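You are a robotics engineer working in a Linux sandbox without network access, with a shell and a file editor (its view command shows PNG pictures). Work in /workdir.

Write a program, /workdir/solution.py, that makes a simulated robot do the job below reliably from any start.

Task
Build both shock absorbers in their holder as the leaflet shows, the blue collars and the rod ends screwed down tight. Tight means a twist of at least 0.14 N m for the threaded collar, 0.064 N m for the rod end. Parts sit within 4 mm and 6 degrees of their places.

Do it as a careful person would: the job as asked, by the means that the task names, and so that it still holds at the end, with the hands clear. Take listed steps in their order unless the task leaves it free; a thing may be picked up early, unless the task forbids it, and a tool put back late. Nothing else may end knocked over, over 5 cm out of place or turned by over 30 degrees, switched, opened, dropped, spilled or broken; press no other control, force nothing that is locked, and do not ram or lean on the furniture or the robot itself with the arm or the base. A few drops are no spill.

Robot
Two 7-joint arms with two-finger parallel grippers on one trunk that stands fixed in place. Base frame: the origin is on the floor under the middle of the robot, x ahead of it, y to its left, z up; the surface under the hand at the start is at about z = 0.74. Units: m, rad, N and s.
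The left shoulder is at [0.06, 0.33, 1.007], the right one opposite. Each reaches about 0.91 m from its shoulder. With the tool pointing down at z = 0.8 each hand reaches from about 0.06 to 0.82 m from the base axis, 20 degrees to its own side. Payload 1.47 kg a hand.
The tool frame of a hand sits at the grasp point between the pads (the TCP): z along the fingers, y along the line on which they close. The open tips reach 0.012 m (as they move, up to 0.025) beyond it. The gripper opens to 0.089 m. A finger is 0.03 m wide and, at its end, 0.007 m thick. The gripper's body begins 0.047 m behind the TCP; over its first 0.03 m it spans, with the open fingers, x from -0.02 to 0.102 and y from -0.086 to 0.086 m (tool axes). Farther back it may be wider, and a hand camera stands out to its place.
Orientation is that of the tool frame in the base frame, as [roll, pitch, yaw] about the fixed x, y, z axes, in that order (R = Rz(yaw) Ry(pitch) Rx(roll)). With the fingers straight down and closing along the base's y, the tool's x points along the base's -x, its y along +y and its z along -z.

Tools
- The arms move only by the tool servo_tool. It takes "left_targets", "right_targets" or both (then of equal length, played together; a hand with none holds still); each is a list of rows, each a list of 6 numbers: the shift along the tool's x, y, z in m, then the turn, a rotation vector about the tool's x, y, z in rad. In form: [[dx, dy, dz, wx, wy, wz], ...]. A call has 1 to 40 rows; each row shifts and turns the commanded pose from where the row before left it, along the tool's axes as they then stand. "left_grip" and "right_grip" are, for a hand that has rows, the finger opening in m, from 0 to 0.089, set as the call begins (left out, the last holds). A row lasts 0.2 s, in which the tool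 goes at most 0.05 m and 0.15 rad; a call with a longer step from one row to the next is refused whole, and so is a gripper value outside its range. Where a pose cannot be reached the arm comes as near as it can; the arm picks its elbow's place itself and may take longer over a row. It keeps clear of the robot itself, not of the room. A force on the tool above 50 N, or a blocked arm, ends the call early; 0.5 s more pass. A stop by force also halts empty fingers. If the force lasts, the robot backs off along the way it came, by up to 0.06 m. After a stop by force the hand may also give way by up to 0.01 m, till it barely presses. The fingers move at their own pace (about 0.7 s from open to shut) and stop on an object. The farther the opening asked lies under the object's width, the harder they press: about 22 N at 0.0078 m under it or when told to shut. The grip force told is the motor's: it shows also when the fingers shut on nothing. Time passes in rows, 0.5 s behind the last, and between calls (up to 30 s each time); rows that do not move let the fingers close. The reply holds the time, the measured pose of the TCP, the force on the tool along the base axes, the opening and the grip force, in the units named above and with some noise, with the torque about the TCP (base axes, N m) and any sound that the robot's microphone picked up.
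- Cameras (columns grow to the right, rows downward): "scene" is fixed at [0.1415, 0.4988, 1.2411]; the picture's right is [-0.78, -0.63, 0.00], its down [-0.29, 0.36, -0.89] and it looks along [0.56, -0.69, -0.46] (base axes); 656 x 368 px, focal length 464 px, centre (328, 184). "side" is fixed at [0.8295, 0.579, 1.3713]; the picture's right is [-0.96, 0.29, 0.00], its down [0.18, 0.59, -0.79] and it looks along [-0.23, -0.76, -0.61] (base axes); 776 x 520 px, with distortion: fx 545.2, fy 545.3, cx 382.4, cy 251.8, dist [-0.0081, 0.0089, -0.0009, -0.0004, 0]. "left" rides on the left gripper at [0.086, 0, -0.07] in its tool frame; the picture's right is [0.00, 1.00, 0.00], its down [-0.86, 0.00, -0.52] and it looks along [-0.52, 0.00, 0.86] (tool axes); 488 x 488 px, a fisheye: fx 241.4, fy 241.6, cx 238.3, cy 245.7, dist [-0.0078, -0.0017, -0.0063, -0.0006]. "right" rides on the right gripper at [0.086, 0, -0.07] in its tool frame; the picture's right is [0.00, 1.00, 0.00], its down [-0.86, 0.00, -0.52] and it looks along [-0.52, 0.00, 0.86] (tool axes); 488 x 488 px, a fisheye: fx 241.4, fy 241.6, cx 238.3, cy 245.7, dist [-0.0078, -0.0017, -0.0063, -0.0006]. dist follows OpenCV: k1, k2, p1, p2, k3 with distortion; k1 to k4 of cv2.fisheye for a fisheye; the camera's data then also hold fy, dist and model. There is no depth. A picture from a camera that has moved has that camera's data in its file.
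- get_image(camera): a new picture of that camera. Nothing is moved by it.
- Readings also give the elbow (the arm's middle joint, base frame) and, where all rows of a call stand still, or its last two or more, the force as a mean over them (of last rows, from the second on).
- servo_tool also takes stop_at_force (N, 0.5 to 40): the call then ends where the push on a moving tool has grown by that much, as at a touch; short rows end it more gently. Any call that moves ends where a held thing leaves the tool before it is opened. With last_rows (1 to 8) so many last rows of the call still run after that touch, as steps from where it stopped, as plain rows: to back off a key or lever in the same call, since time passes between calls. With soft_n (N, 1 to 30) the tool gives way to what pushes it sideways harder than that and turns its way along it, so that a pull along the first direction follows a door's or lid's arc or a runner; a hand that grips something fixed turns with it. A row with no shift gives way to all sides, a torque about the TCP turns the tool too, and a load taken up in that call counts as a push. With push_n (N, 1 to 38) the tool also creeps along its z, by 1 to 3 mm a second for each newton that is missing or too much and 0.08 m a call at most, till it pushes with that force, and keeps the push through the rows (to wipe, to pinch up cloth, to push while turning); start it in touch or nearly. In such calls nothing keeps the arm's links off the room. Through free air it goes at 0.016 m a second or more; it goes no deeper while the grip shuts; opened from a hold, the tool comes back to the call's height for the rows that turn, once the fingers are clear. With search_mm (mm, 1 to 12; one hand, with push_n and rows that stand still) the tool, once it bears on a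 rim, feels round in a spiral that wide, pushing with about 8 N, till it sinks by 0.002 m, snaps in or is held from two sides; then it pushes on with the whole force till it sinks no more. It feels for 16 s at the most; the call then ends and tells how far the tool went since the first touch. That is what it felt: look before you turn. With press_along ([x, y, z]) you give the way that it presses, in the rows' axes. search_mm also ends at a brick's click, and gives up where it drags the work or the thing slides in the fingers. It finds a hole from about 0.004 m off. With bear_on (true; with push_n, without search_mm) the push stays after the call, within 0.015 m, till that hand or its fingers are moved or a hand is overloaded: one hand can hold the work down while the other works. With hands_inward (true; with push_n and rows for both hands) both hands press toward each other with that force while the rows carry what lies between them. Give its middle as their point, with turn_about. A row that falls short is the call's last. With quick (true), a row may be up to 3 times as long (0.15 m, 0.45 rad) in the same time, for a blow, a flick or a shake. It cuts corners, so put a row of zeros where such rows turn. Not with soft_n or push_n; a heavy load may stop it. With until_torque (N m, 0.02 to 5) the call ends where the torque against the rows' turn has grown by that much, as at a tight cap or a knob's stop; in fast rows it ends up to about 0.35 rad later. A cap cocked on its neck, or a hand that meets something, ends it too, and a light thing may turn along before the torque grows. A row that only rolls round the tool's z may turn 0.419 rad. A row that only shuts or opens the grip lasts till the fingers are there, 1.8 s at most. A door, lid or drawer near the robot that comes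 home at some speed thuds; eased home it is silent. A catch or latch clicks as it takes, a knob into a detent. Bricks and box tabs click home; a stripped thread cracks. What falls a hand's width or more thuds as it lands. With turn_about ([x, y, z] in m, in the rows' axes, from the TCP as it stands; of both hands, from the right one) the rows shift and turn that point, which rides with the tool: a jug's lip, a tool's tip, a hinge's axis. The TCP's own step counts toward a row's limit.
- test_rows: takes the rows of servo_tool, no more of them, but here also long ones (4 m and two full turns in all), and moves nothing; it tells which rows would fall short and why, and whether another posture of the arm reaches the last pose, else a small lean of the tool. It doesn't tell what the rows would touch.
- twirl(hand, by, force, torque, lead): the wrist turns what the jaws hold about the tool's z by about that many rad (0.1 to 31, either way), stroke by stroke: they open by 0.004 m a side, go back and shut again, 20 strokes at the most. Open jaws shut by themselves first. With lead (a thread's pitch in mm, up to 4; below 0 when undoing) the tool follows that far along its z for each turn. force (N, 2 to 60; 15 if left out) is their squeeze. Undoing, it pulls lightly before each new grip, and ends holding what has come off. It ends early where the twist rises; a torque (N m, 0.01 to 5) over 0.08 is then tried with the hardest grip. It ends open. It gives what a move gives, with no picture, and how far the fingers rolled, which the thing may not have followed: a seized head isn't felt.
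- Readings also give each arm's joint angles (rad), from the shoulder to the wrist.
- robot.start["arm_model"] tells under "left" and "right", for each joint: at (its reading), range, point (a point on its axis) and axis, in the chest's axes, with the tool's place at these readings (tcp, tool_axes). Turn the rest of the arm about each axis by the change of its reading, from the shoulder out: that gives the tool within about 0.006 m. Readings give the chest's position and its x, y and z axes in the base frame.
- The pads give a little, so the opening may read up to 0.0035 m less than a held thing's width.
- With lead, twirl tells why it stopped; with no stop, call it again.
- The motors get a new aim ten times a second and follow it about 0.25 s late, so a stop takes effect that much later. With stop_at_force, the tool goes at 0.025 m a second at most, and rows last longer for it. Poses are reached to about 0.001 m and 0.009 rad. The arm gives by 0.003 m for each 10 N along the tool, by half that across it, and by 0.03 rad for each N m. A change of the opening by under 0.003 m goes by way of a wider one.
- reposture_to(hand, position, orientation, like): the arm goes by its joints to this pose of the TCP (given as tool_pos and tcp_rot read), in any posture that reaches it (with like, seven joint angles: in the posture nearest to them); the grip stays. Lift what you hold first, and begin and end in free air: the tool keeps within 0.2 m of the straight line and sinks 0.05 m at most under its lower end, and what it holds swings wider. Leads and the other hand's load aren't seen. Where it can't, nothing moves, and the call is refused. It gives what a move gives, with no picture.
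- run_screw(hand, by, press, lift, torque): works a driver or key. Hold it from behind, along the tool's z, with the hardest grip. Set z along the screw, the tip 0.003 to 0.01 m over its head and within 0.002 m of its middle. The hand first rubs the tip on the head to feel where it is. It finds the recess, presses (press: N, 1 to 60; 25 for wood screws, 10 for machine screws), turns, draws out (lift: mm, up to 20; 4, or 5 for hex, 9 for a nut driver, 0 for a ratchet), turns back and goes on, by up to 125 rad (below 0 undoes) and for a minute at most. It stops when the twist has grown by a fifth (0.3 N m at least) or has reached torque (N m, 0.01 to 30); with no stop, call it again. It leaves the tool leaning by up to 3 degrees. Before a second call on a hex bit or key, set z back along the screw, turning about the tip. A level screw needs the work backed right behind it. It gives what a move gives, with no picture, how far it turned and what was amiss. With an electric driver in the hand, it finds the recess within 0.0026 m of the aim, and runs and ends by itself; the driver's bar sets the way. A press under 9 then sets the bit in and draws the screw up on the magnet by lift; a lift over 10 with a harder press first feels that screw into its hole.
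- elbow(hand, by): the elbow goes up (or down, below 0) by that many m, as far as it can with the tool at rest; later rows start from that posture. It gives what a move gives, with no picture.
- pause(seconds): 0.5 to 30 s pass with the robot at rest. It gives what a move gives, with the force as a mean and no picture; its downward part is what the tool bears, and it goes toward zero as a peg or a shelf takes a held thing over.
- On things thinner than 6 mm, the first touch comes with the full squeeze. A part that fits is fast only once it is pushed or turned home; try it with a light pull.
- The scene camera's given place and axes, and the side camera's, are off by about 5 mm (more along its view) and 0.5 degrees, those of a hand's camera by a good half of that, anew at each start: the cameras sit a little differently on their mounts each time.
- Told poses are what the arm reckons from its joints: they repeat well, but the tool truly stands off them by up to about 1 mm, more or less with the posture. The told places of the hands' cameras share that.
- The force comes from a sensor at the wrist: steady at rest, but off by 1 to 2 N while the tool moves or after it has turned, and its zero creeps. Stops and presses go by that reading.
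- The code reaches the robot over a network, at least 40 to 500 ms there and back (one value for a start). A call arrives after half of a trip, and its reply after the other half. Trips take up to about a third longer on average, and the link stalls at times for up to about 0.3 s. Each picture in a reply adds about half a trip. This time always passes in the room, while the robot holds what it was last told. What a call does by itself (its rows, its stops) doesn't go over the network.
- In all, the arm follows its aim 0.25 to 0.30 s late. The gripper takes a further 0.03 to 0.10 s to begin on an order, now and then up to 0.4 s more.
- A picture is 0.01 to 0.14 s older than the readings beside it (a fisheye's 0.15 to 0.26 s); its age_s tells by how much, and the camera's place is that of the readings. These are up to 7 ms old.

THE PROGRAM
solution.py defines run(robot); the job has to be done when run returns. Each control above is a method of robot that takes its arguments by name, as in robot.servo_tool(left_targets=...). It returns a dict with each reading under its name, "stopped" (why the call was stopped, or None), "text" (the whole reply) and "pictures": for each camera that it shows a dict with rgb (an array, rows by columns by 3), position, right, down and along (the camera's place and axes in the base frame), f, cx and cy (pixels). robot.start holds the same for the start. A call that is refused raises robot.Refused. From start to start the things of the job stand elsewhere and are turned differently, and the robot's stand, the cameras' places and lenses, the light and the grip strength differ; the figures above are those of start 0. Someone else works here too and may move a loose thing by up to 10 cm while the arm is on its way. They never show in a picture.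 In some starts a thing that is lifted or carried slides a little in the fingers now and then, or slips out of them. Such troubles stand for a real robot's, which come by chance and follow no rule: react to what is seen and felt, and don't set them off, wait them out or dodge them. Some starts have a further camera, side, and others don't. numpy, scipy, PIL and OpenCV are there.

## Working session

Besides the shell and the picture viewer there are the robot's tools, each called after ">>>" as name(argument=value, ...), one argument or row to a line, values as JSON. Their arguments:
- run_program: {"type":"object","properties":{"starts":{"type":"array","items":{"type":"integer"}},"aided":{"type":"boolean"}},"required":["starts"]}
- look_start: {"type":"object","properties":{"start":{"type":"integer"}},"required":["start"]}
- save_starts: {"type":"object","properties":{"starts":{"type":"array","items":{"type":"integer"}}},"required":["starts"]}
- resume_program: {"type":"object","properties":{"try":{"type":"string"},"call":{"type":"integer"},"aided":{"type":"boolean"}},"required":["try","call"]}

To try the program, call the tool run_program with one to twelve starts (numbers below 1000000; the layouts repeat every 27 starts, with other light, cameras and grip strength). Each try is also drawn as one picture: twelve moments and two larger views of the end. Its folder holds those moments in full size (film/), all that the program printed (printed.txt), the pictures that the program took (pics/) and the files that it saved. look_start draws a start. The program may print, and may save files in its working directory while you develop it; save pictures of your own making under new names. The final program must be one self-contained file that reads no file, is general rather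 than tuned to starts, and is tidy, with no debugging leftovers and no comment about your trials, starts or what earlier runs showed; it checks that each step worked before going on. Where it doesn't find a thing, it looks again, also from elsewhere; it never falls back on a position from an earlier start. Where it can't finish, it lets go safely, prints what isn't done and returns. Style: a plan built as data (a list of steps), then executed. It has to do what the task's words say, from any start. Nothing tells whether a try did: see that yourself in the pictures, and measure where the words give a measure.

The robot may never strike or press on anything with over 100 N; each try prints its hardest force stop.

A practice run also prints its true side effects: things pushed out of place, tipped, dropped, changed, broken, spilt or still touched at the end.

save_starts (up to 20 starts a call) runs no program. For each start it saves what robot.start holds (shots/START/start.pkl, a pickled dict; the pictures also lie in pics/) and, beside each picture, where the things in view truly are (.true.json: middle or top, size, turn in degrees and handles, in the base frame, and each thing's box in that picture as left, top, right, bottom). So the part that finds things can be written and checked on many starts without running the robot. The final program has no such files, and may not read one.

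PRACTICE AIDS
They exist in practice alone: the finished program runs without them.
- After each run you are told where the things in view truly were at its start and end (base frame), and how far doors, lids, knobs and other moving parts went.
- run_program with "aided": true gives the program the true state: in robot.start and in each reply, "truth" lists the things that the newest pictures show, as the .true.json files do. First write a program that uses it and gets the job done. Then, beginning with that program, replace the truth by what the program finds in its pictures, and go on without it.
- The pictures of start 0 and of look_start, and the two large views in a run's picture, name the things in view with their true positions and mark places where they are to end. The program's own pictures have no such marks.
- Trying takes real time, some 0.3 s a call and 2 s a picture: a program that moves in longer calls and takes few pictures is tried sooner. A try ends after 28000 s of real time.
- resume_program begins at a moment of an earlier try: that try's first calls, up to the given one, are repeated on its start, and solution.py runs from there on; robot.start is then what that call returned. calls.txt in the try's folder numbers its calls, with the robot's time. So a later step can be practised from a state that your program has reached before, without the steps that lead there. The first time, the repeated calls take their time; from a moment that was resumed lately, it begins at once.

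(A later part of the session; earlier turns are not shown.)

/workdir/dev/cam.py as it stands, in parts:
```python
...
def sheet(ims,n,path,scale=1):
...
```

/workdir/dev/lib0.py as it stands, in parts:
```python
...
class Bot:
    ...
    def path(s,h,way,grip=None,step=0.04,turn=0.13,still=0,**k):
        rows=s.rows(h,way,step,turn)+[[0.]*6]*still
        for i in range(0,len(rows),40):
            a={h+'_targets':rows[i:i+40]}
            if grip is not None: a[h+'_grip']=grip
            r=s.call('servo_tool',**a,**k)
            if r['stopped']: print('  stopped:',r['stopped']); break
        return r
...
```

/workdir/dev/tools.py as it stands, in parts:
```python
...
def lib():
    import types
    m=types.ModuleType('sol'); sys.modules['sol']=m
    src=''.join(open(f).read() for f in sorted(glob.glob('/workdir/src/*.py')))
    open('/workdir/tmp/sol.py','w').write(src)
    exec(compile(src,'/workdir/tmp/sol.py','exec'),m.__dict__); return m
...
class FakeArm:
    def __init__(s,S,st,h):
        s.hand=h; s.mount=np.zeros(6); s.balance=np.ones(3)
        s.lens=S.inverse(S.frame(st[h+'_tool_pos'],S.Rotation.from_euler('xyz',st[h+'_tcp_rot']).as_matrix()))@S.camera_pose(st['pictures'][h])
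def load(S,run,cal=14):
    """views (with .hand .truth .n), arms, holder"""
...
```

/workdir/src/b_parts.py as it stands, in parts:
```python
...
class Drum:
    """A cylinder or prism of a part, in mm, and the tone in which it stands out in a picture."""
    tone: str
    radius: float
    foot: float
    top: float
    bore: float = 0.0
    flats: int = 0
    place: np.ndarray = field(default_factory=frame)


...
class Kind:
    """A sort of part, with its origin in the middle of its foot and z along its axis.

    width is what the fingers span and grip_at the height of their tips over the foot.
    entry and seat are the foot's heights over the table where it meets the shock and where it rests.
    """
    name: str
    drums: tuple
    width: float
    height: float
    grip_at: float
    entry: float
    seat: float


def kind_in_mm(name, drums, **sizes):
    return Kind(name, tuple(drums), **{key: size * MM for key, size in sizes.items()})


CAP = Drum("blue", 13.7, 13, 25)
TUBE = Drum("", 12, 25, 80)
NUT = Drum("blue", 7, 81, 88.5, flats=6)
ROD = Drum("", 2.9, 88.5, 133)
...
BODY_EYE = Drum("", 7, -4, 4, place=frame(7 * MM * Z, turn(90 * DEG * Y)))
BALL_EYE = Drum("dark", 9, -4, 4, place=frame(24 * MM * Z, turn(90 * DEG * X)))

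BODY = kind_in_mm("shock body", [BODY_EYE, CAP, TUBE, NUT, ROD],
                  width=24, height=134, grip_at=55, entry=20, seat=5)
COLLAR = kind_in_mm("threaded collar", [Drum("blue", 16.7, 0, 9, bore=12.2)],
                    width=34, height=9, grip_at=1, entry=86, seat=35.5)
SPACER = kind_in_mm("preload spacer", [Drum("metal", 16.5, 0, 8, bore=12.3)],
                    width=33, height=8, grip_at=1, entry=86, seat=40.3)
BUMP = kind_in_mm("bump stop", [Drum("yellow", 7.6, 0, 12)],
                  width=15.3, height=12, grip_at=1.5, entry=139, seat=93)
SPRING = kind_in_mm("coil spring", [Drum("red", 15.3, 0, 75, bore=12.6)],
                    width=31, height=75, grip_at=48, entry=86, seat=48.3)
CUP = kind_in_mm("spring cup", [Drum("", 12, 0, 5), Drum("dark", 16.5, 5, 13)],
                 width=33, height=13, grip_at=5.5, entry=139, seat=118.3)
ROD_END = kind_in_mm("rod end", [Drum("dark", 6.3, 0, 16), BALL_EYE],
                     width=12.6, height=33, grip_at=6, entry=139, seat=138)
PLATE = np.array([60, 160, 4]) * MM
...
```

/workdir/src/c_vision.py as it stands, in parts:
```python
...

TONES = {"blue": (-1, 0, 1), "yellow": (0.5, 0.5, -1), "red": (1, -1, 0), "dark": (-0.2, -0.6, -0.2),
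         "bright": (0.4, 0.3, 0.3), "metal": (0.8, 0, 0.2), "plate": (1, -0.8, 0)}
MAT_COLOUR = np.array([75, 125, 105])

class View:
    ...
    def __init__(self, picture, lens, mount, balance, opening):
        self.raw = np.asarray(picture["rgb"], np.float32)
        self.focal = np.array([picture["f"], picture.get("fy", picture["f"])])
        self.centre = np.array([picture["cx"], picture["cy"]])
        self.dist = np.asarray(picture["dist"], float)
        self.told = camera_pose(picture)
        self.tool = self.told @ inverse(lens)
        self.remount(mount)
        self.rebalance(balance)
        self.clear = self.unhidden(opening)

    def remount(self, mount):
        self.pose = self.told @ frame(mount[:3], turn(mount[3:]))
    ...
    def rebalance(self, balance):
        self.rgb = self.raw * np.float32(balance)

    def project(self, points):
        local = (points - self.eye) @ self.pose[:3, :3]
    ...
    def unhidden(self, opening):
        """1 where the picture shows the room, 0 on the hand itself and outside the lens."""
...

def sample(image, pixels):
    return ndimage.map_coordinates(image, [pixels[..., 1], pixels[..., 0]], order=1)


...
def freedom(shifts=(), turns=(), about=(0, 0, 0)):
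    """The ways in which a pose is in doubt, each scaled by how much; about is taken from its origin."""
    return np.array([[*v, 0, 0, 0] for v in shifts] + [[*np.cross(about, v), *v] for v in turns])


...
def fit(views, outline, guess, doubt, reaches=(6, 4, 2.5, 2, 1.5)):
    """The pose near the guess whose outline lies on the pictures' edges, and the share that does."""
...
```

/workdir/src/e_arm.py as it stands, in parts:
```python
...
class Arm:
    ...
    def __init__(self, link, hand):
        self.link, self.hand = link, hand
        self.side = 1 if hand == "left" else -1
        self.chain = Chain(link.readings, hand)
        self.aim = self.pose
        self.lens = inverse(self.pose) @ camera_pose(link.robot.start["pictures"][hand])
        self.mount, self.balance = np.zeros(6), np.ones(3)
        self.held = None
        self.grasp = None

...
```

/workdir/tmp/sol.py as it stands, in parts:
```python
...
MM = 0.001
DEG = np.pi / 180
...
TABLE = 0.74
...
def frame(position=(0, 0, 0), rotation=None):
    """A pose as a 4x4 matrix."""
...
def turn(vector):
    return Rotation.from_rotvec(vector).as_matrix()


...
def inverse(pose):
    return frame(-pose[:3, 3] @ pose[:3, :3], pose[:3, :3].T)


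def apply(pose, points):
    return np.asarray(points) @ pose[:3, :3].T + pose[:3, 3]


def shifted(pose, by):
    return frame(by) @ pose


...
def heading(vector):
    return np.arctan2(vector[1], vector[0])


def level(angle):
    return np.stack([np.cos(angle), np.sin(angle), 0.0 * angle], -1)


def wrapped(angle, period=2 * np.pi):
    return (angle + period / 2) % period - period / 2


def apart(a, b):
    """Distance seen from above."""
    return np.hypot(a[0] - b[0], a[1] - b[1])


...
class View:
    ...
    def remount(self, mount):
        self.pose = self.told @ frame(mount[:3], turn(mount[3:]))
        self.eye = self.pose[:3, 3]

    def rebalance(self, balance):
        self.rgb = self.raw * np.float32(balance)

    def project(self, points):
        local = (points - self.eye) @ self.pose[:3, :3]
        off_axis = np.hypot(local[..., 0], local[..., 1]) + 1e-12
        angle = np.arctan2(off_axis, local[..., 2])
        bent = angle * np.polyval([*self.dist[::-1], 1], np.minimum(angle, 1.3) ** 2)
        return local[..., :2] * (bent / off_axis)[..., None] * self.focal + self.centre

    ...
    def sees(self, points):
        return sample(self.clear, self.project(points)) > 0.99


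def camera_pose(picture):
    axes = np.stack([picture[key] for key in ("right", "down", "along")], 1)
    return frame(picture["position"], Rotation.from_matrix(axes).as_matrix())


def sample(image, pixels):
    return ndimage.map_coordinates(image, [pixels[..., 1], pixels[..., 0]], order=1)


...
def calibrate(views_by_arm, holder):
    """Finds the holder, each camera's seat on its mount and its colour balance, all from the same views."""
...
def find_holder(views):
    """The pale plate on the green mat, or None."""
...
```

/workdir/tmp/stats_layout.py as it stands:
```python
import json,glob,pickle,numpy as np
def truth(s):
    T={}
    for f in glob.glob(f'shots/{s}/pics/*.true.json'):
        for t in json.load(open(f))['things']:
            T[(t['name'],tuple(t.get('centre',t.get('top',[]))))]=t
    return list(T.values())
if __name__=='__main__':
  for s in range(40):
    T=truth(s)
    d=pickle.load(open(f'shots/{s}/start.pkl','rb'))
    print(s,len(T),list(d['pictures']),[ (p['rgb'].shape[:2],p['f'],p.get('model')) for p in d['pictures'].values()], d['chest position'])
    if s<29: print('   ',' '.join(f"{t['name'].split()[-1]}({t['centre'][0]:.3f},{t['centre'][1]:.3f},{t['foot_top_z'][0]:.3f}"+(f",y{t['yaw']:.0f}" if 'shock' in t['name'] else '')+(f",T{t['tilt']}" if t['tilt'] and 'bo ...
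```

View /workdir/tmp/a.png

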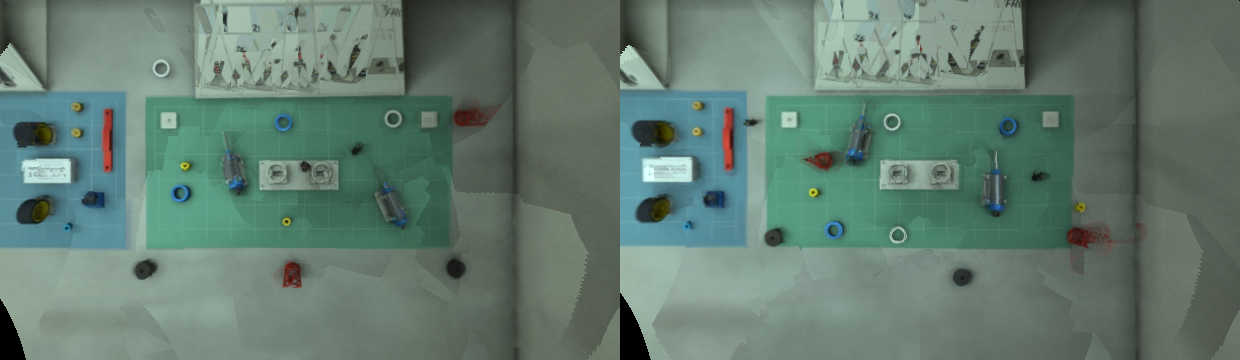

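```bash
cd /workdir; cat >> dev/tools.py <<'E'
def survey(S,run,n=15):
    V,arms=load(S,run); W=V[:n]; h=S.calibrate({a:[v for v in W if v.hand==k] for k,a in arms.items()},S.find_holder(V[:1]))
    for v in V[n:]: v.remount(arms[v.hand].mount); v.rebalance(arms[v.hand].balance)
    return V,arms,h
E
cat > tmp/t.py <<'E'
from tools import *
import sys; sys.path.insert(0,'tmp')
from stats_layout import truth
S=lib(); globals().update({k:v for k,v in vars(S).items() if not k.startswith('__')})
np.set_printoptions(precision=2,suppress=True,linewidth=170)
S.MAT_COLOUR=np.array([86,125,108])
D={}
ring=lambda r,z: level(np.arange(12)*30*DEG)*r*MM+z*MM*Z
for s in (2,4,5,6,13,15,16,20,23,24):
    V,arms,h=survey(S,f'024_start{s}')
    P=[]
    for t in truth(s):
        c=np.array([*t['centre'][:2],TABLE]); n=t['name']
        a=level((t['yaw']+90)*DEG)
        pts={'threaded collar':ring(14.5,9),'preload spacer':ring(14.5,8),'bump stop':ring(5,12),'coil spring':ring(14,74),'spring cup':ring(11,13),'rod end':ring(3,18),'shock body':ring(4,30)-0.048*a,'speed controller':ring(5,15)}.get(n)
        if pts is not None: P.append((n,c+pts))
        if n in('spring cup','preload spacer'): P.append((n+' out',c+ring(24,6)))
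    P+=[('mat',apply(h,ring(100,0))),('plate',apply(h,ring(3,4)+[0.02,0,0])),('bluemat',apply(h,ring(8,0)+[-0.11,0.38,0])),('table',apply(h,ring(20,0)+[-0.2,0.1,0])),('corner',apply(h,ring(20,0)+[0.22,-0.3,0])),('nut',apply(h,ring(5,8)+[0.135,0.44,0])),('bar',apply(h,ring(3,6)+[0.06,0.378,0]))]
    for v in V:
        rgb=cv2.GaussianBlur(v.rgb,(0,0),0.7); tot=rgb.sum(2)+15; bg=3.0*cv2.medianBlur(np.uint8(np.clip(tot/3,0,255)),81)
        for n,p in P:
            if np.linalg.norm(p[0]-v.eye)<0.33 and v.sees(p).all():
                u=v.project(p); c=np.stack([sample(rgb[...,i],u) for i in range(3)],1); T=c.sum(1)+15
                D.setdefault(n,[]).append(np.c_[(c[:,2]-c[:,1])/T,(c[:,2]-c[:,0])/T,(c[:,0]-c[:,1])/T,T/sample(bg,u),T/3])
print('B-G B-R R-G light L')
for n,d in D.items():
    d=np.concatenate(d); print(f'{n:20}',*np.percentile(d,[5,50,95],axis=0).T)
E
./py tmp/t.py
```

```text
B-G B-R R-G light L
bump stop            [-0.38 -0.29 -0.21] [-0.43 -0.32 -0.23] [-0.    0.03  0.06] [0.92 1.22 1.46] [ 91.14 135.33 172.52]
shock body           [0.14 0.19 0.22] [0.28 0.35 0.4 ] [-0.19 -0.17 -0.14] [0.71 1.11 1.47] [ 74.98 114.4  154.2 ]
coil spring          [-0.05 -0.04 -0.02] [-0.47 -0.31 -0.11] [0.08 0.27 0.43] [0.56 0.77 1.1 ] [ 57.6   84.3  124.96]
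threaded collar      [0.11 0.16 0.19] [0.25 0.32 0.36] [-0.17 -0.16 -0.14] [0.76 0.95 1.52] [ 73.99 109.03 168.82]
rod end              [-0.17 -0.07  0.  ] [-0.17 -0.06  0.02] [-0.06 -0.01  0.04] [0.25 0.39 0.82] [26.61 42.98 89.55]
preload spacer       [-0.02 -0.01 -0.  ] [-0.01  0.01  0.03] [-0.03 -0.01 -0.  ] [1.27 1.67 1.88] [129.31 188.72 222.04]
preload spacer out   [-0.06 -0.05 -0.01] [-0.02  0.07  0.08] [-0.13 -0.12 -0.  ] [0.83 0.97 1.04] [ 82.44 107.77 152.07]
spring cup           [-0.01  0.    0.01] [-0.01  0.01  0.02] [-0.02 -0.    0.01] [0.33 0.49 0.91] [35.93 56.49 99.24]
spring cup out       [-0.06 -0.05 -0.01] [-0.02  0.07  0.08] [-0.13 -0.12  0.  ] [0.74 0.93 1.08] [ 73.2  101.33 137.4 ]
corner               [-0.02 -0.02 -0.01] [-0.03 -0.02 -0.01] [-0.01  0.    0.01] [0.96 1.03 1.1 ] [ 84.2  101.25 112.21]
plate                [-0.03 -0.02 -0.01] [-0.02 -0.01 -0.  ] [-0.01 -0.    0.  ] [1.26 1.45 1.58] [142.78 173.26 199.57]
table                [-0.02 -0.01 -0.01] [-0.01 -0.01  0.  ] [-0.01 -0.    0.  ] [0.97 1.   1.03] [127.95 142.73 154.02]
bar                  [-0.03 -0.02  0.03] [-0.46 -0.38 -0.02] [0.05 0.36 0.44] [0.34 0.5  0.88] [ 44.85  66.91 117.85]
bluemat              [0.04 0.04 0.05] [0.13 0.14 0.15] [-0.11 -0.1  -0.09] [0.93 0.96 0.99] [111.34 123.12 134.03]
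speed controller     [-0.    0.01  0.06] [-0.    0.02  0.09] [-0.03 -0.01 -0.  ] [0.37 0.54 0.79] [ 48.51  71.05 102.63]
nut                  [-0.25 -0.19 -0.14] [-0.38 -0.24 -0.14] [-0.    0.05  0.13] [0.41 0.66 1.01] [ 54.32  89.89 140.19]
```

```bash
cd /workdir; python3 - <<'E'
p='src/c_vision.py'; s=open(p).read()
s=s.replace("MAT_COLOUR = np.array([75, 125, 105])","MAT_COLOUR = np.array([86, 125, 108])\nLAYERS = (\"blue\", \"yellow\", \"red\", \"dark\", \"metal\", \"plate\")")
s=s.replace('''        self.rgb = self.raw * np.float32(balance)
''','''        self.rgb = self.raw * np.float32(balance)
        self.layers = tone_layers(self.rgb, self.clear)
''')
s=s.replace('''        self.rebalance(balance)
        self.clear = self.unhidden(opening)
''','''        self.clear = self.unhidden(opening)
        self.rebalance(balance)
''')
s=s.replace('''def sample(image''','''def ramp(values, none, full):
    return np.clip((values - none) / (full - none), 0, 1)


def tone_layers(rgb, clear):
    """How much each pixel belongs to each of the LAYERS, from 0 to 1."""
    smooth = cv2.GaussianBlur(rgb, (0, 0), 0.6)
    grey = smooth.mean(2) + 5
    red, green, blue = np.moveaxis(smooth, 2, 0) / (3 * grey)
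    unbiased = np.where(clear > 0, np.minimum(grey, 255), np.indices(grey.shape).sum(0) % 2 * 255)
    light = grey / (cv2.medianBlur(np.uint8(unbiased), 121) + 1.0)
    colours = np.array([ramp(blue - green, 0.06, 0.12), ramp(np.minimum(red, green) - blue, 0.09, 0.17),
                        ramp(red - green - 0.4 * (green - blue), 0.02, 0.09)]) * ramp(grey, 35, 55)
    plain, pale = 1 - colours.max(0), ramp(red - green, -0.13, 0)
    return np.float32(np.dstack([*colours, plain * ramp(light, 0.8, 0.55),
                                 plain * ramp(light, 1.08, 1.25) * ramp(pale, 0.3, 0.7), pale]))


def sample(image''')
open(p,'w').write(s)
E
cat > src/d_find.py <<'E'
# ---------------------------------------------------------------- finding things on the table

CELL = 2 * MM
CELLS = [0.2, -0.7, TABLE] + CELL * np.dstack([*np.mgrid[:430, :620], np.zeros((430, 620))])
CIRCLE = level(np.arange(24) * 15 * DEG)


@dataclass(eq=False)
class Thing:
    """A loose part, and how well the pictures agreed with it."""
    kind: Kind
    pose: np.ndarray
    score: float = 1.0

    @property
    def middle(self):
        return apply(self.pose, self.kind.height / 2 * Z)

    @property
    def upright(self):
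        return self.pose[2, 2] > 0.9


def disc(radius):
    return cv2.getStructuringElement(cv2.MORPH_ELLIPSE, (2 * round(radius) + 1,) * 2)


def sharpness(view, points):
    return (view.eye[2] - TABLE) / np.linalg.norm(points - view.eye, axis=-1) ** 2


def top_view(views, height):
    """The tone layers of a level plane over the table, each the median of its three best views."""
    points = CELLS + height * Z
    layers, merits = [], []
    for view in views + views[:1] * (3 - len(views)):
        pixels = np.float32(view.project(points))
        layers.append(cv2.remap(view.layers, pixels, None, cv2.INTER_LINEAR))
        merits.append((cv2.remap(view.clear, pixels, None, cv2.INTER_LINEAR) > 0.99) * sharpness(view, points))
    order = np.argsort(-np.array(merits), 0)[:3]
    seen = np.take_along_axis(np.array(merits), order, 0)[..., None] > 0
    best = np.take_along_axis(np.array(layers), order[..., None], 0)
    return dict(zip(LAYERS, np.moveaxis(np.where(seen[2], np.median(best, 0), best[0] * seen[0]), 2, 0)))


def contrast(layer, shape, band):
    """At each place, how much more of the layer lies inside the shape than in a band around it."""
    around = cv2.dilate(shape, disc(band)) - shape
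    kernel = shape / max(shape.sum(), 1) - around / max(around.sum(), 1)
    return cv2.filter2D(np.ascontiguousarray(layer), -1, kernel, borderType=cv2.BORDER_CONSTANT)


def find_holder(view):
    """The pose of the pale plate on the green mat, or None."""
    pale = top_view([view], PLATE[2])["plate"]
    matches = []
    for yaw in np.arange(-20, 21, 5) * DEG:
        plate = (np.abs((CELLS[:91, :111] - CELLS[45, 55]) @ turn(yaw * Z)) < PLATE / 2).all(2)
        scores = contrast(pale, np.float32(plate), 8)
        matches.append((scores.max(), frame(CELLS.reshape(-1, 3)[scores.argmax()], turn(yaw * Z))))
    guess = max(matches, key=lambda match: match[0])[1]
    pose, share = fit([view], plate_outline, guess, freedom(5 * MM * np.eye(3), [3 * DEG * Z]))
    return shifted(pose, (TABLE - pose[2, 3]) * Z) if share > 0.65 else None


def shadow(kind, pose, eye, centre, half):
    """A part's silhouette, cast from the eye on the level plane through the centre, in cells of 1 mm."""
    def cast(drum, radius, heights):
        points = apply(pose @ drum.place, MM * np.concatenate([radius * CIRCLE + z * Z for z in heights]))
        points = eye + (points - eye) * (centre[2] - eye[2]) / (points[:, 2:] - eye[2])
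        corners = np.int32(16 * (3 * ((points - centre)[:, 1::-1] / MM + half) + 1))
        return cv2.fillConvexPoly(np.zeros((6 * half + 3,) * 2, np.uint8), cv2.convexHull(corners), 255, shift=4)

    shape = 0
    for drum in kind.drums:
        if drum.tone:
            solid = cast(drum, drum.radius, [drum.foot, drum.top])
            if drum.bore:
                solid &= ~(cast(drum, drum.bore, [drum.foot]) & cast(drum, drum.bore, [drum.top]))
            shape = shape | solid
    return np.float32(cv2.resize(shape, (2 * half + 1,) * 2, interpolation=cv2.INTER_AREA)) / 255


def locate(views, kind, lie, spot, span=25):
    """The part in one way of resting, within span mm of a spot, as its silhouettes fit the best views."""
    centre = np.array([*spot[:2], TABLE + apply(lie, kind.height / 2 * Z)[2]])
    hull = centre + 0.6 * kind.width * CIRCLE + (centre[2] - TABLE) * Z * CIRCLE[::12, None, :1]
    views = [view for view in views if view.sees(hull).mean() > 0.9]
    views = sorted(views, key=lambda view: -sharpness(view, centre))[:4]
    half = int(0.6 * max(kind.width, kind.height) / MM) + 12
    offsets = MM * np.dstack([*np.mgrid[-half - span:half + span + 1, -half - span:half + span + 1],
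                              np.zeros((2 * (half + span) + 1,) * 2)])
    planes = [cv2.remap(view.layers[..., LAYERS.index(kind.tone)], np.float32(view.project(centre + offsets)),
                        None, cv2.INTER_LINEAR) for view in views]

    def match(yaw, middle):
        pose = frame([*middle[:2], TABLE], turn(yaw * Z)) @ lie
        scores = np.mean([contrast(plane, shadow(kind, pose, view.eye, middle, half), 4)[half:-half, half:-half]
                          for view, plane in zip(views, planes)], 0)
        weights = np.maximum(scores - scores.max() + 0.05, 0).ravel()
        middle = centre + np.average(offsets[half:-half, half:-half].reshape(-1, 3), 0, weights)
        return scores.max(), yaw, middle

    if not views:
        return Thing(kind, frame(centre) @ lie, 0.0)
    step = 2 * np.pi if abs(lie[2, 2]) > 0.9 and kind is not ROD_END else 12 * DEG
    score, yaw, middle = max(match(yaw, centre) for yaw in np.arange(0, 2 * np.pi - 0.01, step))
    for step in (step / 2, step / 4, step / 8):
        score, yaw, middle = max(match(yaw + change, middle) for change in (-step, 0, step))
    return Thing(kind, frame([*middle[:2], TABLE], turn(yaw * Z)) @ lie, score)


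def identify(views, kind, spot):
    """The part that best explains what lies near a spot, with a liking for its usual way of resting."""
    found = [locate(views, kind, lie, spot) for lie in kind.lies]
    return max(found, key=lambda thing: thing.score + 0.05 * (thing is found[0]))


def likely_spots(layer, kind, count):
    """Where the top view shows a blob of about the part's size."""
    shape = np.pad(np.float32(disc(kind.width / 2 / CELL)), 3)
    scores = contrast(layer, shape, 3)
    tops = (scores == ndimage.maximum_filter(scores, 21)) & (scores > 0.12)
    return CELLS[tops][np.argsort(-scores[tops])[:count]]


E
python3 - <<'E'
p='/workdir/src/b_parts.py'; s=open(p).read()
s=s.replace('''    width is what the fingers span and grip_at the height of their tips over the foot.
''','''    lies are its poses at rest on the table, the usual one first.
    width is what the fingers span and grip_at the height of their tips over the foot.
''').replace('''    drums: tuple
    width''','''    tone: str
    drums: tuple
    lies: tuple
    width''')
s=s.replace('''def kind_in_mm(name, drums, **sizes):
    return Kind(name, tuple(drums), **{key: size * MM for key, size in sizes.items()})
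''','''def kind_in_mm(name, drums, lies, **sizes):
    tone = next(drum.tone for drum in drums if drum.tone)
    return Kind(name, tone, tuple(drums), tuple(lies), **{key: size * MM for key, size in sizes.items()})


def lying(axis_height, middle):
    return frame([-middle * MM, 0, axis_height * MM], np.array([Z, -Y, X]).T)


UPRIGHT = frame()''')
s=s.replace("UPRIGHT = frame()\n\nCAP","UPRIGHT = frame()\nCAP")
s=s.replace("[BODY_EYE, CAP, TUBE, NUT, ROD],","[BODY_EYE, CAP, TUBE, NUT, ROD], [lying(22, 19), lying(13.5, 19)],")
s=s.replace("bore=12.2)],","bore=12.2)], [UPRIGHT, lying(17, 4.5)],").replace("bore=12.3)],","bore=12.3)], [UPRIGHT, lying(16.5, 4)],")
s=s.replace('7.6, 0, 12)],','7.6, 0, 12)], [UPRIGHT, lying(7.6, 6)],').replace("bore=12.6)],","bore=12.6)], [UPRIGHT, lying(15.3, 37)],")
s=s.replace('16.5, 5, 13)],','16.5, 5, 13)], [UPRIGHT, lying(16.5, 9)],').replace('BALL_EYE],','BALL_EYE], [UPRIGHT, lying(6.3, 16)],')
s=s.replace("frame(24 * MM * Z, turn(90 * DEG * X))","frame(24 * MM * Z, turn(90 * DEG * Y))")
open(p,'w').write(s)
E
cat > tmp/t.py <<'E'
from tools import *
import sys,time; sys.path.insert(0,'tmp')
from stats_layout import truth
S=lib(); globals().update({k:v for k,v in vars(S).items() if not k.startswith('__')})
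np.set_printoptions(precision=1,suppress=True,linewidth=170)
for s in map(int,sys.argv[1:]):
    V,arms,h=survey(S,f'024_start{s}'); t0=time.time()
    top=top_view(V,0.01); x,y,_=np.moveaxis(apply(inverse(h),CELLS),2,0); zone=(y>-0.43)&(y<0.5)&(abs(x)<0.32)&~((x>0.15)&(abs(y)<0.235))
    out=[]
    for kind in (BODY,COLLAR,SPACER,BUMP,SPRING,CUP,ROD_END):
        T=[t for t in truth(s) if t['name']==kind.name]; o=''; got=set(); false=[]
        for sp in likely_spots(top[kind.tone]*zone,kind,10):
            th=locate(V,kind,kind.lies[0],sp); i=np.argmin([apart(t['centre'],th.middle) for t in T]); d=apart(T[i]['centre'],th.middle)
            if d<0.008:
                if i in got: continue
                got.add(i); o+=f' {th.score:.2f}/{d/MM:.1f}'
                if kind is BODY: o+=f"/{wrapped(heading(th.pose[:3,2])/DEG-90-T[i]['yaw'],360):.0f}"
                if kind is ROD_END: o+=f"/{wrapped(heading(th.pose[:3,1])/DEG-T[i]['yaw'],180):.0f}"
            else: false.append((round(float(th.score),2),*(apply(inverse(h),th.middle)[:2]*100).round().astype(int).tolist()))
        out.append(kind.name[-6:]+o+(' MISS' if len(got)<2 else '')+' '+str(max(false,default='')).replace(' ',''))
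    print(s,round(time.time()-t0),' | '.join(out))
E
./py tmp/t.py 2 4 5 6 13 > tmp/o1 & ./py tmp/t.py 15 16 20 23 24 > tmp/o2; wait; cat tmp/o1 tmp/o2
```

```text
Traceback (most recent call last):
  File "/workdir/tmp/t.py", line 7, in <module>
    V,arms,h=survey(S,f'024_start{s}'); t0=time.time()
             ~~~~~~^^^^^^^^^^^^^^^^^^^
  File "/workdir/dev/tools.py", line 40, in survey
    V,arms=load(S,run); W=V[:n]; h=S.calibrate({a:[v for v in W if v.hand==k] for k,a in arms.items()},S.find_holder(V[:1]))
                                                                                                       ~~~~~~~~~~~~~^^^^^^^
  File "/workdir/tmp/sol.py", line 468, in find_holder
    pale = top_view([view], PLATE[2])["plate"]
           ~~~~~~~~^^^^^^^^^^^^^^^^^^
  File "/workdir/tmp/sol.py", line 450, in top_view
    pixels = np.float32(view.project(points))
                        ^^^^^^^^^^^^
AttributeError: 'list' object has no attribute 'project'
Traceback (most recent call last):
  File "/workdir/tmp/t.py", line 7, in <module>
    V,arms,h=survey(S,f'024_start{s}'); t0=time.time()
             ~~~~~~^^^^^^^^^^^^^^^^^^^
  File "/workdir/dev/tools.py", line 40, in survey
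    V,arms=load(S,run); W=V[:n]; h=S.calibrate({a:[v for v in W if v.hand==k] for k,a in arms.items()},S.find_holder(V[:1]))
                                                                                                       ~~~~~~~~~~~~~^^^^^^^
  File "/workdir/tmp/sol.py", line 468, in find_holder
    pale = top_view([view], PLATE[2])["plate"]
           ~~~~~~~~^^^^^^^^^^^^^^^^^^
  File "/workdir/tmp/sol.py", line 450, in top_view
    pixels = np.float32(view.project(points))
                        ^^^^^^^^^^^^
AttributeError: 'list' object has no attribute 'project'
```

```bash
cd /workdir; sed -i 's/S.find_holder(V\[:1\])/S.find_holder(V[0])/; s/s.balance=np.ones(3)/s.balance=150\/np.percentile(st["pictures"][h]["rgb"],85,axis=(0,1))/' dev/tools.py
python3 - <<'E'
p='/workdir/src/e_arm.py'; s=open(p).read()
s=s.replace('''        self.lens = inverse(self.pose) @ camera_pose(link.robot.start["pictures"][hand])
        self.mount, self.balance = np.zeros(6), np.ones(3)
''','''        picture = link.robot.start["pictures"][hand]
        self.lens = inverse(self.pose) @ camera_pose(picture)
        self.mount = np.zeros(6)
        self.balance = 150 / np.percentile(picture["rgb"], 85, axis=(0, 1))
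''')
open(p,'w').write(s)
E
./py tmp/t.py 2 4 5 6 13 > tmp/o1 & ./py tmp/t.py 15 16 20 23 24 > tmp/o2; wait; cat tmp/o1 tmp/o2
```

```text
2 13 k body 0.69/1.2/0 0.60/1.1/0 (0.3,-8,-17) | collar 0.79/0.6 0.59/2.1 (0.26,-5,41) | spacer MISS (0.41,11,-26) | p stop 0.81/0.4 0.77/0.8 (0.55,8,44) | spring 0.73/0.3 0.76/0.4 (0.1,9,37) | ng cup 0.52/0.7 0.58/0.8 (0.48,-5,42) | od end 0.73/0.7/-8 0.74/1.9/5 (0.4,-14,13)
4 12 k body 0.62/2.0/-1 0.65/1.6/0 (0.3,-8,-19) | collar 0.68/1.5 0.65/1.0 (0.28,-5,41) | spacer 0.71/2.0 MISS (0.41,11,26) | p stop 0.78/1.3 0.83/1.1 (0.56,14,44) | spring 0.58/1.5 0.51/1.7 (0.3,12,-34) | ng cup 0.68/1.0 0.62/2.1 (0.47,-5,42) | od end 0.69/1.5/-3 0.69/0.4/-4 (0.43,-3,12)
5 12 k body 0.69/1.0/0 0.64/0.8/0 (0.25,-6,-14) | collar 0.69/0.6 0.35/1.3 (0.27,-5,41) | spacer MISS (0.41,11,26) | p stop 0.75/0.7 0.79/0.6 (0.58,14,44) | spring 0.65/1.0 0.60/0.2 (0.11,3,37) | ng cup 0.67/1.1 0.52/0.4 (0.47,-5,42) | od end 0.75/1.3/-2 0.66/1.1/3 (0.47,-6,13)
6 13 k body 0.70/0.5/0 0.68/0.4/0 (0.3,-5,17) | collar 0.60/0.5 0.68/1.5 (0.23,-5,41) | spacer MISS (0.4,11,26) | p stop 0.78/0.3 0.79/1.3 (0.55,14,44) | spring 0.66/0.7 0.66/0.5 (0.1,3,37) | ng cup 0.75/0.7 MISS (0.51,-5,42) | od end 0.79/0.1/5 0.74/0.8/-4 (0.4,-5,-17)
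13 13 k body 0.70/0.7/0 0.68/0.4/0 (0.32,-13,9) | collar MISS (0.16,-15,10) | spacer MISS (0.41,11,-26) | p stop 0.80/0.9 0.77/0.9 (0.56,14,44) | spring 0.59/0.6 0.65/1.4 (0.13,3,37) | ng cup 0.62/0.5 0.64/0.6 (0.5,-5,42) | od end 0.75/0.9/4 0.68/0.5/-3 (0.47,-9,-12)
15 12 k body 0.65/1.1/1 0.68/0.5/0 (0.26,-11,15) | collar 0.72/1.2 0.63/1.4 (0.25,-5,41) | spacer MISS (0.41,11,26) | p stop 0.78/1.4 0.77/1.7 (0.59,14,44) | spring 0.66/0.5 0.72/0.6 (0.12,3,37) | ng cup 0.71/1.4 0.48/0.6 (0.45,-5,42) | od end 0.67/0.1/-2 0.69/1.1/3 (0.41,-5,52)
16 13 k body 0.61/1.2/-0 0.71/1.2/0 (0.28,-6,-18) | collar 0.69/0.9 0.54/0.3 (0.26,-5,41) | spacer MISS (0.42,11,-26) | p stop 0.74/0.7 0.81/0.3 (0.55,14,44) | spring 0.66/0.7 0.66/0.5 (0.1,3,37) | ng cup 0.72/1.9 MISS (0.47,-5,42) | od end 0.68/0.9/4 0.66/0.9/-3 (0.48,3,12)
20 13 k body 0.59/1.5/0 0.63/0.9/-2 (0.24,-5,34) | collar 0.58/0.8 0.58/1.5 (0.27,-5,41) | spacer MISS (0.41,11,26) | p stop 0.67/0.9 0.71/1.8 (0.52,8,44) | spring 0.63/1.4 0.56/1.0 (0.28,-12,-34) | ng cup 0.61/2.7 0.44/2.0 (0.45,-5,42) | od end 0.72/0.6/-4 0.66/0.7/9 (0.46,2,13)
23 12 k body 0.68/0.4/-1 0.58/1.9/-0 (0.31,-15,3) | collar 0.65/0.8 0.73/0.8 (0.27,-5,41) | spacer MISS (0.41,11,26) | p stop 0.78/0.7 0.78/0.7 (0.58,14,44) | spring 0.64/0.7 0.61/1.2 (0.3,-9,-32) | ng cup 0.50/0.3 0.37/0.6 (0.48,-5,42) | od end 0.76/1.4/1 0.66/0.5/4 (0.37,-5,52)
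24 12 k body 0.66/1.1/-0 0.70/1.4/0 (0.23,17,-24) | collar 0.69/0.4 0.66/0.4 (0.22,-5,41) | spacer MISS (0.41,11,26) | p stop 0.75/0.7 0.78/0.4 (0.58,14,44) | spring 0.66/0.2 0.57/0.7 (0.46,-14,-23) | ng cup 0.45/0.4 MISS (0.5,-5,42) | od end 0.73/0.6/6 0.80/1.2/6 (0.54,-2,-14)
```

```bash
cd /workdir; cat > tmp/k.py <<'E'
from tools import *
import sys,time; sys.path.insert(0,'tmp')
from stats_layout import truth
S=lib(); globals().update({k:v for k,v in vars(S).items() if not k.startswith('__')})
ims=[]
for s,kind in ((13,COLLAR),(5,COLLAR),(6,CUP),(16,CUP),(24,CUP),(23,CUP),(5,SPACER),(23,SPACER)):
    V,arms,h=survey(S,f'024_start{s}')
    for t in truth(s):
        if t['name']==kind.name:
            c=np.array(t['centre']); W=sorted([v for v in V if v.sees(c+0.02*CIRCLE).all()],key=lambda v:-sharpness(v,c))[:3]
            print(s,kind.name,c,round(locate(V,kind,UPRIGHT,c).score,2))
            for v in W:
                g=np.float32(v.project(c+0.0007*np.dstack([*np.mgrid[45:-45:-1,45:-45:-1],np.zeros((90,90))])))
                ims+=[np.uint8(np.clip(cv2.remap(v.rgb,g,None,1),0,255)),np.uint8(255*cv2.remap(v.layers[...,[LAYERS.index(kind.tone)]*3],g,None,1))]
sheet(ims,12,'tmp/a.png')
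E
./py tmp/k.py
```

```text
13 threaded collar [0.868 0.245 0.744] 0.65
13 threaded collar [0.687 0.058 0.744] 0.68
5 threaded collar [ 0.705 -0.064  0.744] 0.69
5 threaded collar [ 0.874 -0.351  0.744] 0.35
6 spring cup [ 0.553 -0.157  0.746] 0.2
6 spring cup [ 0.47  -0.217  0.746] 0.75
16 spring cup [0.688 0.128 0.746] 0.37
16 spring cup [ 0.562 -0.445  0.746] 0.66
24 spring cup [0.604 0.274 0.746] 0.45
24 spring cup [ 0.546 -0.029  0.746] 0.15
23 spring cup [0.696 0.094 0.746] 0.37
23 spring cup [ 0.75  -0.177  0.746] 0.5
5 preload spacer [0.421 0.146 0.744] 0.37
5 preload spacer [ 0.666 -0.425  0.744] 0.54
23 preload spacer [0.635 0.272 0.744] 0.35
23 preload spacer [ 0.453 -0.31   0.744] 0.45
```

View /workdir/tmp/a.png

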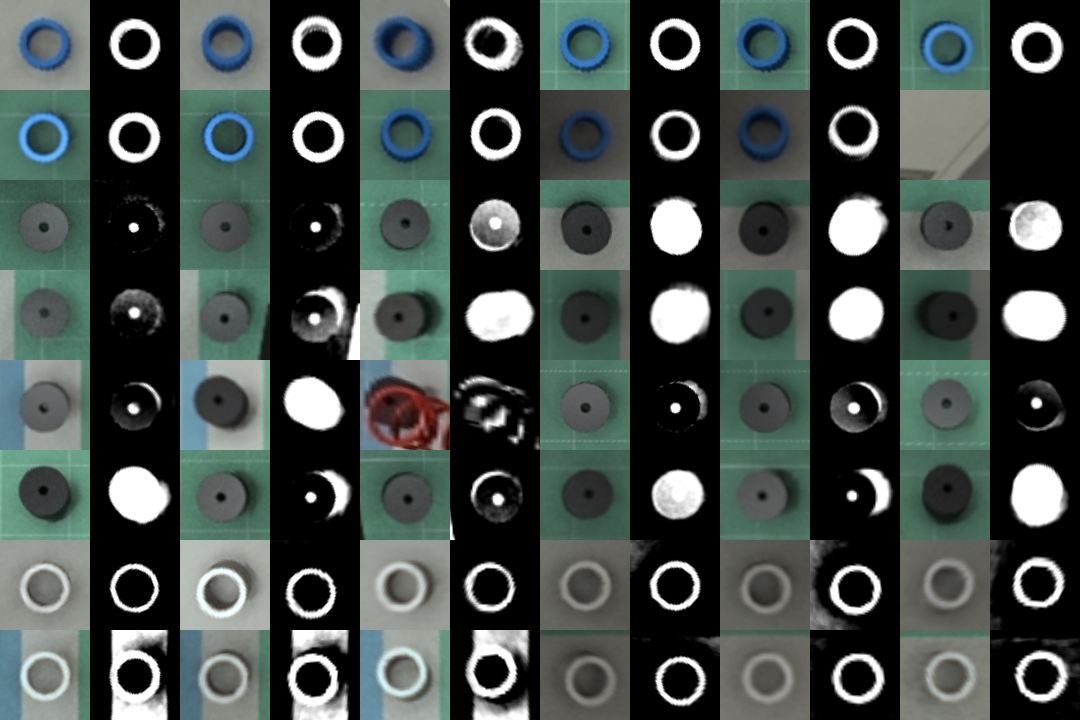

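```bash
cd /workdir; python3 - <<'E'
p='src/c_vision.py'; s=open(p).read()
old=s[s.index("def tone_layers"):s.index("def sample(image")]
new='''def tone_layers(rgb, clear):
    """How much each pixel belongs to each of the LAYERS, from 0 to 1.

    Lightness is weighted so that mat and table come out alike, and taken against its surroundings.
    """
    smooth = cv2.GaussianBlur(rgb, (0, 0), 0.7)
    grey = smooth.mean(2) + 5
    red, green, blue = np.moveaxis(smooth, 2, 0) / (3 * grey)
    light = grey * (1 + 2.7 * np.clip(green - red, 0, 0.13))
    unbiased = np.where(clear > 0, np.minimum(light, 255), np.indices(grey.shape).sum(0) % 2 * 255)
    light /= cv2.medianBlur(np.uint8(unbiased), 121) + 1.0
    colours = np.array([ramp(blue - green, 0.06, 0.12), ramp(np.minimum(red, green) - blue, 0.09, 0.17),
                        ramp(red - green - 0.4 * (green - blue), 0.02, 0.09)]) * ramp(grey, 30, 48)
    plain, pale = 1 - colours.max(0), ramp(red - green, -0.13, 0)
    return np.float32(np.dstack([*colours, plain * ramp(light - 0.2 * pale, 0.68, 0.5),
                                 plain * ramp(light, 1.04, 1.18) * ramp(pale, 0.3, 0.7), pale]))


'''
s=s.replace(old,new).replace('"dark": (-0.2, -0.6, -0.2)','"dark": (0.4, -1.1, -0.3)')
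open(p,'w').write(s)
p='src/b_parts.py'; s=open(p).read()
s=s.replace('Drum("metal", 16.5, 0, 8, bore=12.3)','Drum("metal", 16.5, 7.9, 8, bore=12.3)')
open(p,'w').write(s)
p='src/d_find.py'; s=open(p).read()
s=s.replace('''        scores = np.mean([contrast(plane, shadow(kind, pose, view.eye, middle, half), 4)[half:-half, half:-half]
                          for view, plane in zip(views, planes)], 0)
''','''        scores = [contrast(plane, shadow(kind, pose, view.eye, middle, half), 4)[half:-half, half:-half]
                  for view, plane in zip(views, planes)]
        scores = np.sort(scores, 0)[int(len(views) > 2):].mean(0)
''')
s=s.replace('''    shape = np.pad(np.float32(disc(kind.width / 2 / CELL)), 3)
    scores = contrast(layer, shape, 3)
''','''    radius = np.hypot(*np.mgrid[-12:13, -12:13]) * CELL
    bore = kind.drums[0].bore * MM if kind.height < kind.width else 0
    scores = contrast(layer, np.float32((radius >= bore) & (radius < kind.width / 2)), 3)
''')
open(p,'w').write(s)
E
./py tmp/t.py 2 4 5 6 13 > tmp/o1 & ./py tmp/t.py 15 16 20 23 24 > tmp/o2; wait; cat tmp/o1 tmp/o2
```

```text
2 12 k body 0.75/1.6/0 0.64/1.1/0 (0.34,-4,33) | collar 0.81/0.6 0.74/1.7 (0.33,-5,41) | spacer 0.72/0.6 0.77/0.8 (0.32,11,-26) | p stop 0.84/0.4 0.80/0.7 (0.59,8,44) | spring 0.77/0.6 0.80/0.1 (0.13,9,36) | ng cup 0.76/0.6 0.72/1.2 (0.53,-5,42) | od end 0.81/2.1/4 MISS (0.5,-5,52)
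4 12 k body 0.67/1.9/-1 0.70/1.7/0 (0.38,-5,33) | collar 0.72/1.0 0.70/0.8 (0.33,-5,41) | spacer 0.70/1.6 0.70/2.6 (0.32,11,26) | p stop 0.85/1.2 0.81/1.0 (0.59,14,44) | spring 0.65/1.5 0.65/1.9 (0.34,12,-34) | ng cup 0.49/3.3 0.44/1.6 (0.53,-5,42) | od end 0.50/3.0/-8 0.80/1.4/-4 (0.46,-5,52)
5 12 k body 0.70/0.5/0 0.73/1.2/0 (0.36,-5,33) | collar 0.75/0.5 0.56/1.0 (0.36,-5,41) | spacer 0.72/1.5 0.68/1.1 (0.35,11,-26) | p stop 0.80/0.8 0.81/0.6 (0.62,14,44) | spring 0.72/0.9 0.76/0.4 (0.16,3,37) | ng cup 0.69/0.4 0.54/0.7 (0.55,-5,42) | od end 0.84/0.9/1 MISS (0.51,-9,-15)
6 13 k body 0.74/0.3/0 0.75/0.5/0 (0.36,-5,17) | collar 0.76/1.2 0.68/0.5 (0.29,-5,41) | spacer 0.79/0.6 0.75/0.2 (0.33,11,26) | p stop 0.83/0.4 0.82/1.4 (0.61,8,44) | spring 0.76/0.7 0.74/0.5 (0.12,10,37) | ng cup 0.83/0.7 0.69/0.4 (0.58,-5,42) | od end MISS (0.49,-8,17)
13 12 k body 0.73/0.3/0 0.74/0.7/0 (0.36,-13,9) | collar 0.74/0.8 0.73/0.6 (0.31,-5,41) | spacer 0.74/0.4 0.77/0.5 (0.34,11,-26) | p stop 0.81/1.0 0.82/1.2 (0.6,14,44) | spring 0.68/0.9 0.71/1.5 (0.16,4,37) | ng cup 0.69/0.9 0.52/0.4 (0.57,-5,42) | od end 0.79/0.4/-3 0.82/0.9/1 (0.6,-9,-12)
15 13 k body 0.71/0.3/-0 0.71/0.7/0 (0.37,-13,-10) | collar 0.78/0.9 0.73/1.2 (0.34,-5,41) | spacer 0.72/1.3 0.76/0.4 (0.35,11,26) | p stop 0.82/1.5 0.81/1.7 (0.62,14,44) | spring 0.73/0.6 0.79/0.6 (0.16,3,37) | ng cup 0.81/0.2 0.68/0.8 (0.54,-5,42) | od end 0.82/0.2/-0 MISS (0.47,-5,52)
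16 13 k body 0.66/1.7/-0 0.77/0.7/-1 (0.36,-4,34) | collar 0.74/1.0 0.67/0.6 (0.32,-5,41) | spacer 0.77/1.1 0.71/0.9 (0.34,11,-26) | p stop 0.81/0.9 0.85/0.5 (0.59,9,44) | spring 0.75/0.6 0.76/0.3 (0.12,11,37) | ng cup 0.78/1.2 0.82/1.0 (0.51,-5,42) | od end 0.83/0.6/-5 0.78/1.1/4 (0.51,-8,-18)
20 13 k body 0.65/1.5/0 0.69/1.2/0 (0.38,-4,34) | collar 0.68/1.6 0.66/0.4 (0.31,-5,41) | spacer 0.69/1.1 0.64/2.1 (0.34,11,-26) | p stop 0.80/0.6 0.74/1.7 (0.55,8,44) | spring 0.70/0.9 0.67/0.6 (0.4,-12,-34) | ng cup 0.67/0.9 0.54/3.0 (0.52,-5,42) | od end 0.74/1.3/10 MISS (0.57,-8,-15)
23 13 k body 0.72/0.5/-1 0.62/2.0/-0 (0.35,-5,33) | collar 0.72/0.7 0.78/0.8 (0.35,-5,41) | spacer 0.72/0.0 0.69/0.7 (0.35,11,-26) | p stop 0.83/0.7 0.80/0.8 (0.62,14,44) | spring 0.72/0.7 0.71/1.2 (0.36,-9,-33) | ng cup 0.80/0.4 0.81/0.6 (0.54,-5,42) | od end 0.83/1.4/-2 MISS (0.53,-12,1)
24 12 k body 0.70/1.0/-0 0.78/1.3/0 (0.33,-5,33) | collar 0.75/0.5 0.76/0.3 (0.29,-5,41) | spacer 0.77/0.4 0.72/1.4 (0.35,11,-26) | p stop 0.82/0.7 0.82/0.3 (0.6,14,44) | spring 0.70/0.1 0.72/0.5 (0.49,-14,-23) | ng cup 0.84/1.1 0.62/0.4 (0.58,-5,42) | od end 0.82/0.8/1 MISS (0.64,-8,9)
```

```bash
cd /workdir; sed -i 's/for s,kind in .*/for s,kind in ((4,CUP),(5,CUP),(13,CUP),(20,CUP),(24,CUP),(4,ROD_END)):/' tmp/k.py; ./py tmp/k.py >/dev/null
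```

```text
(no output)
```

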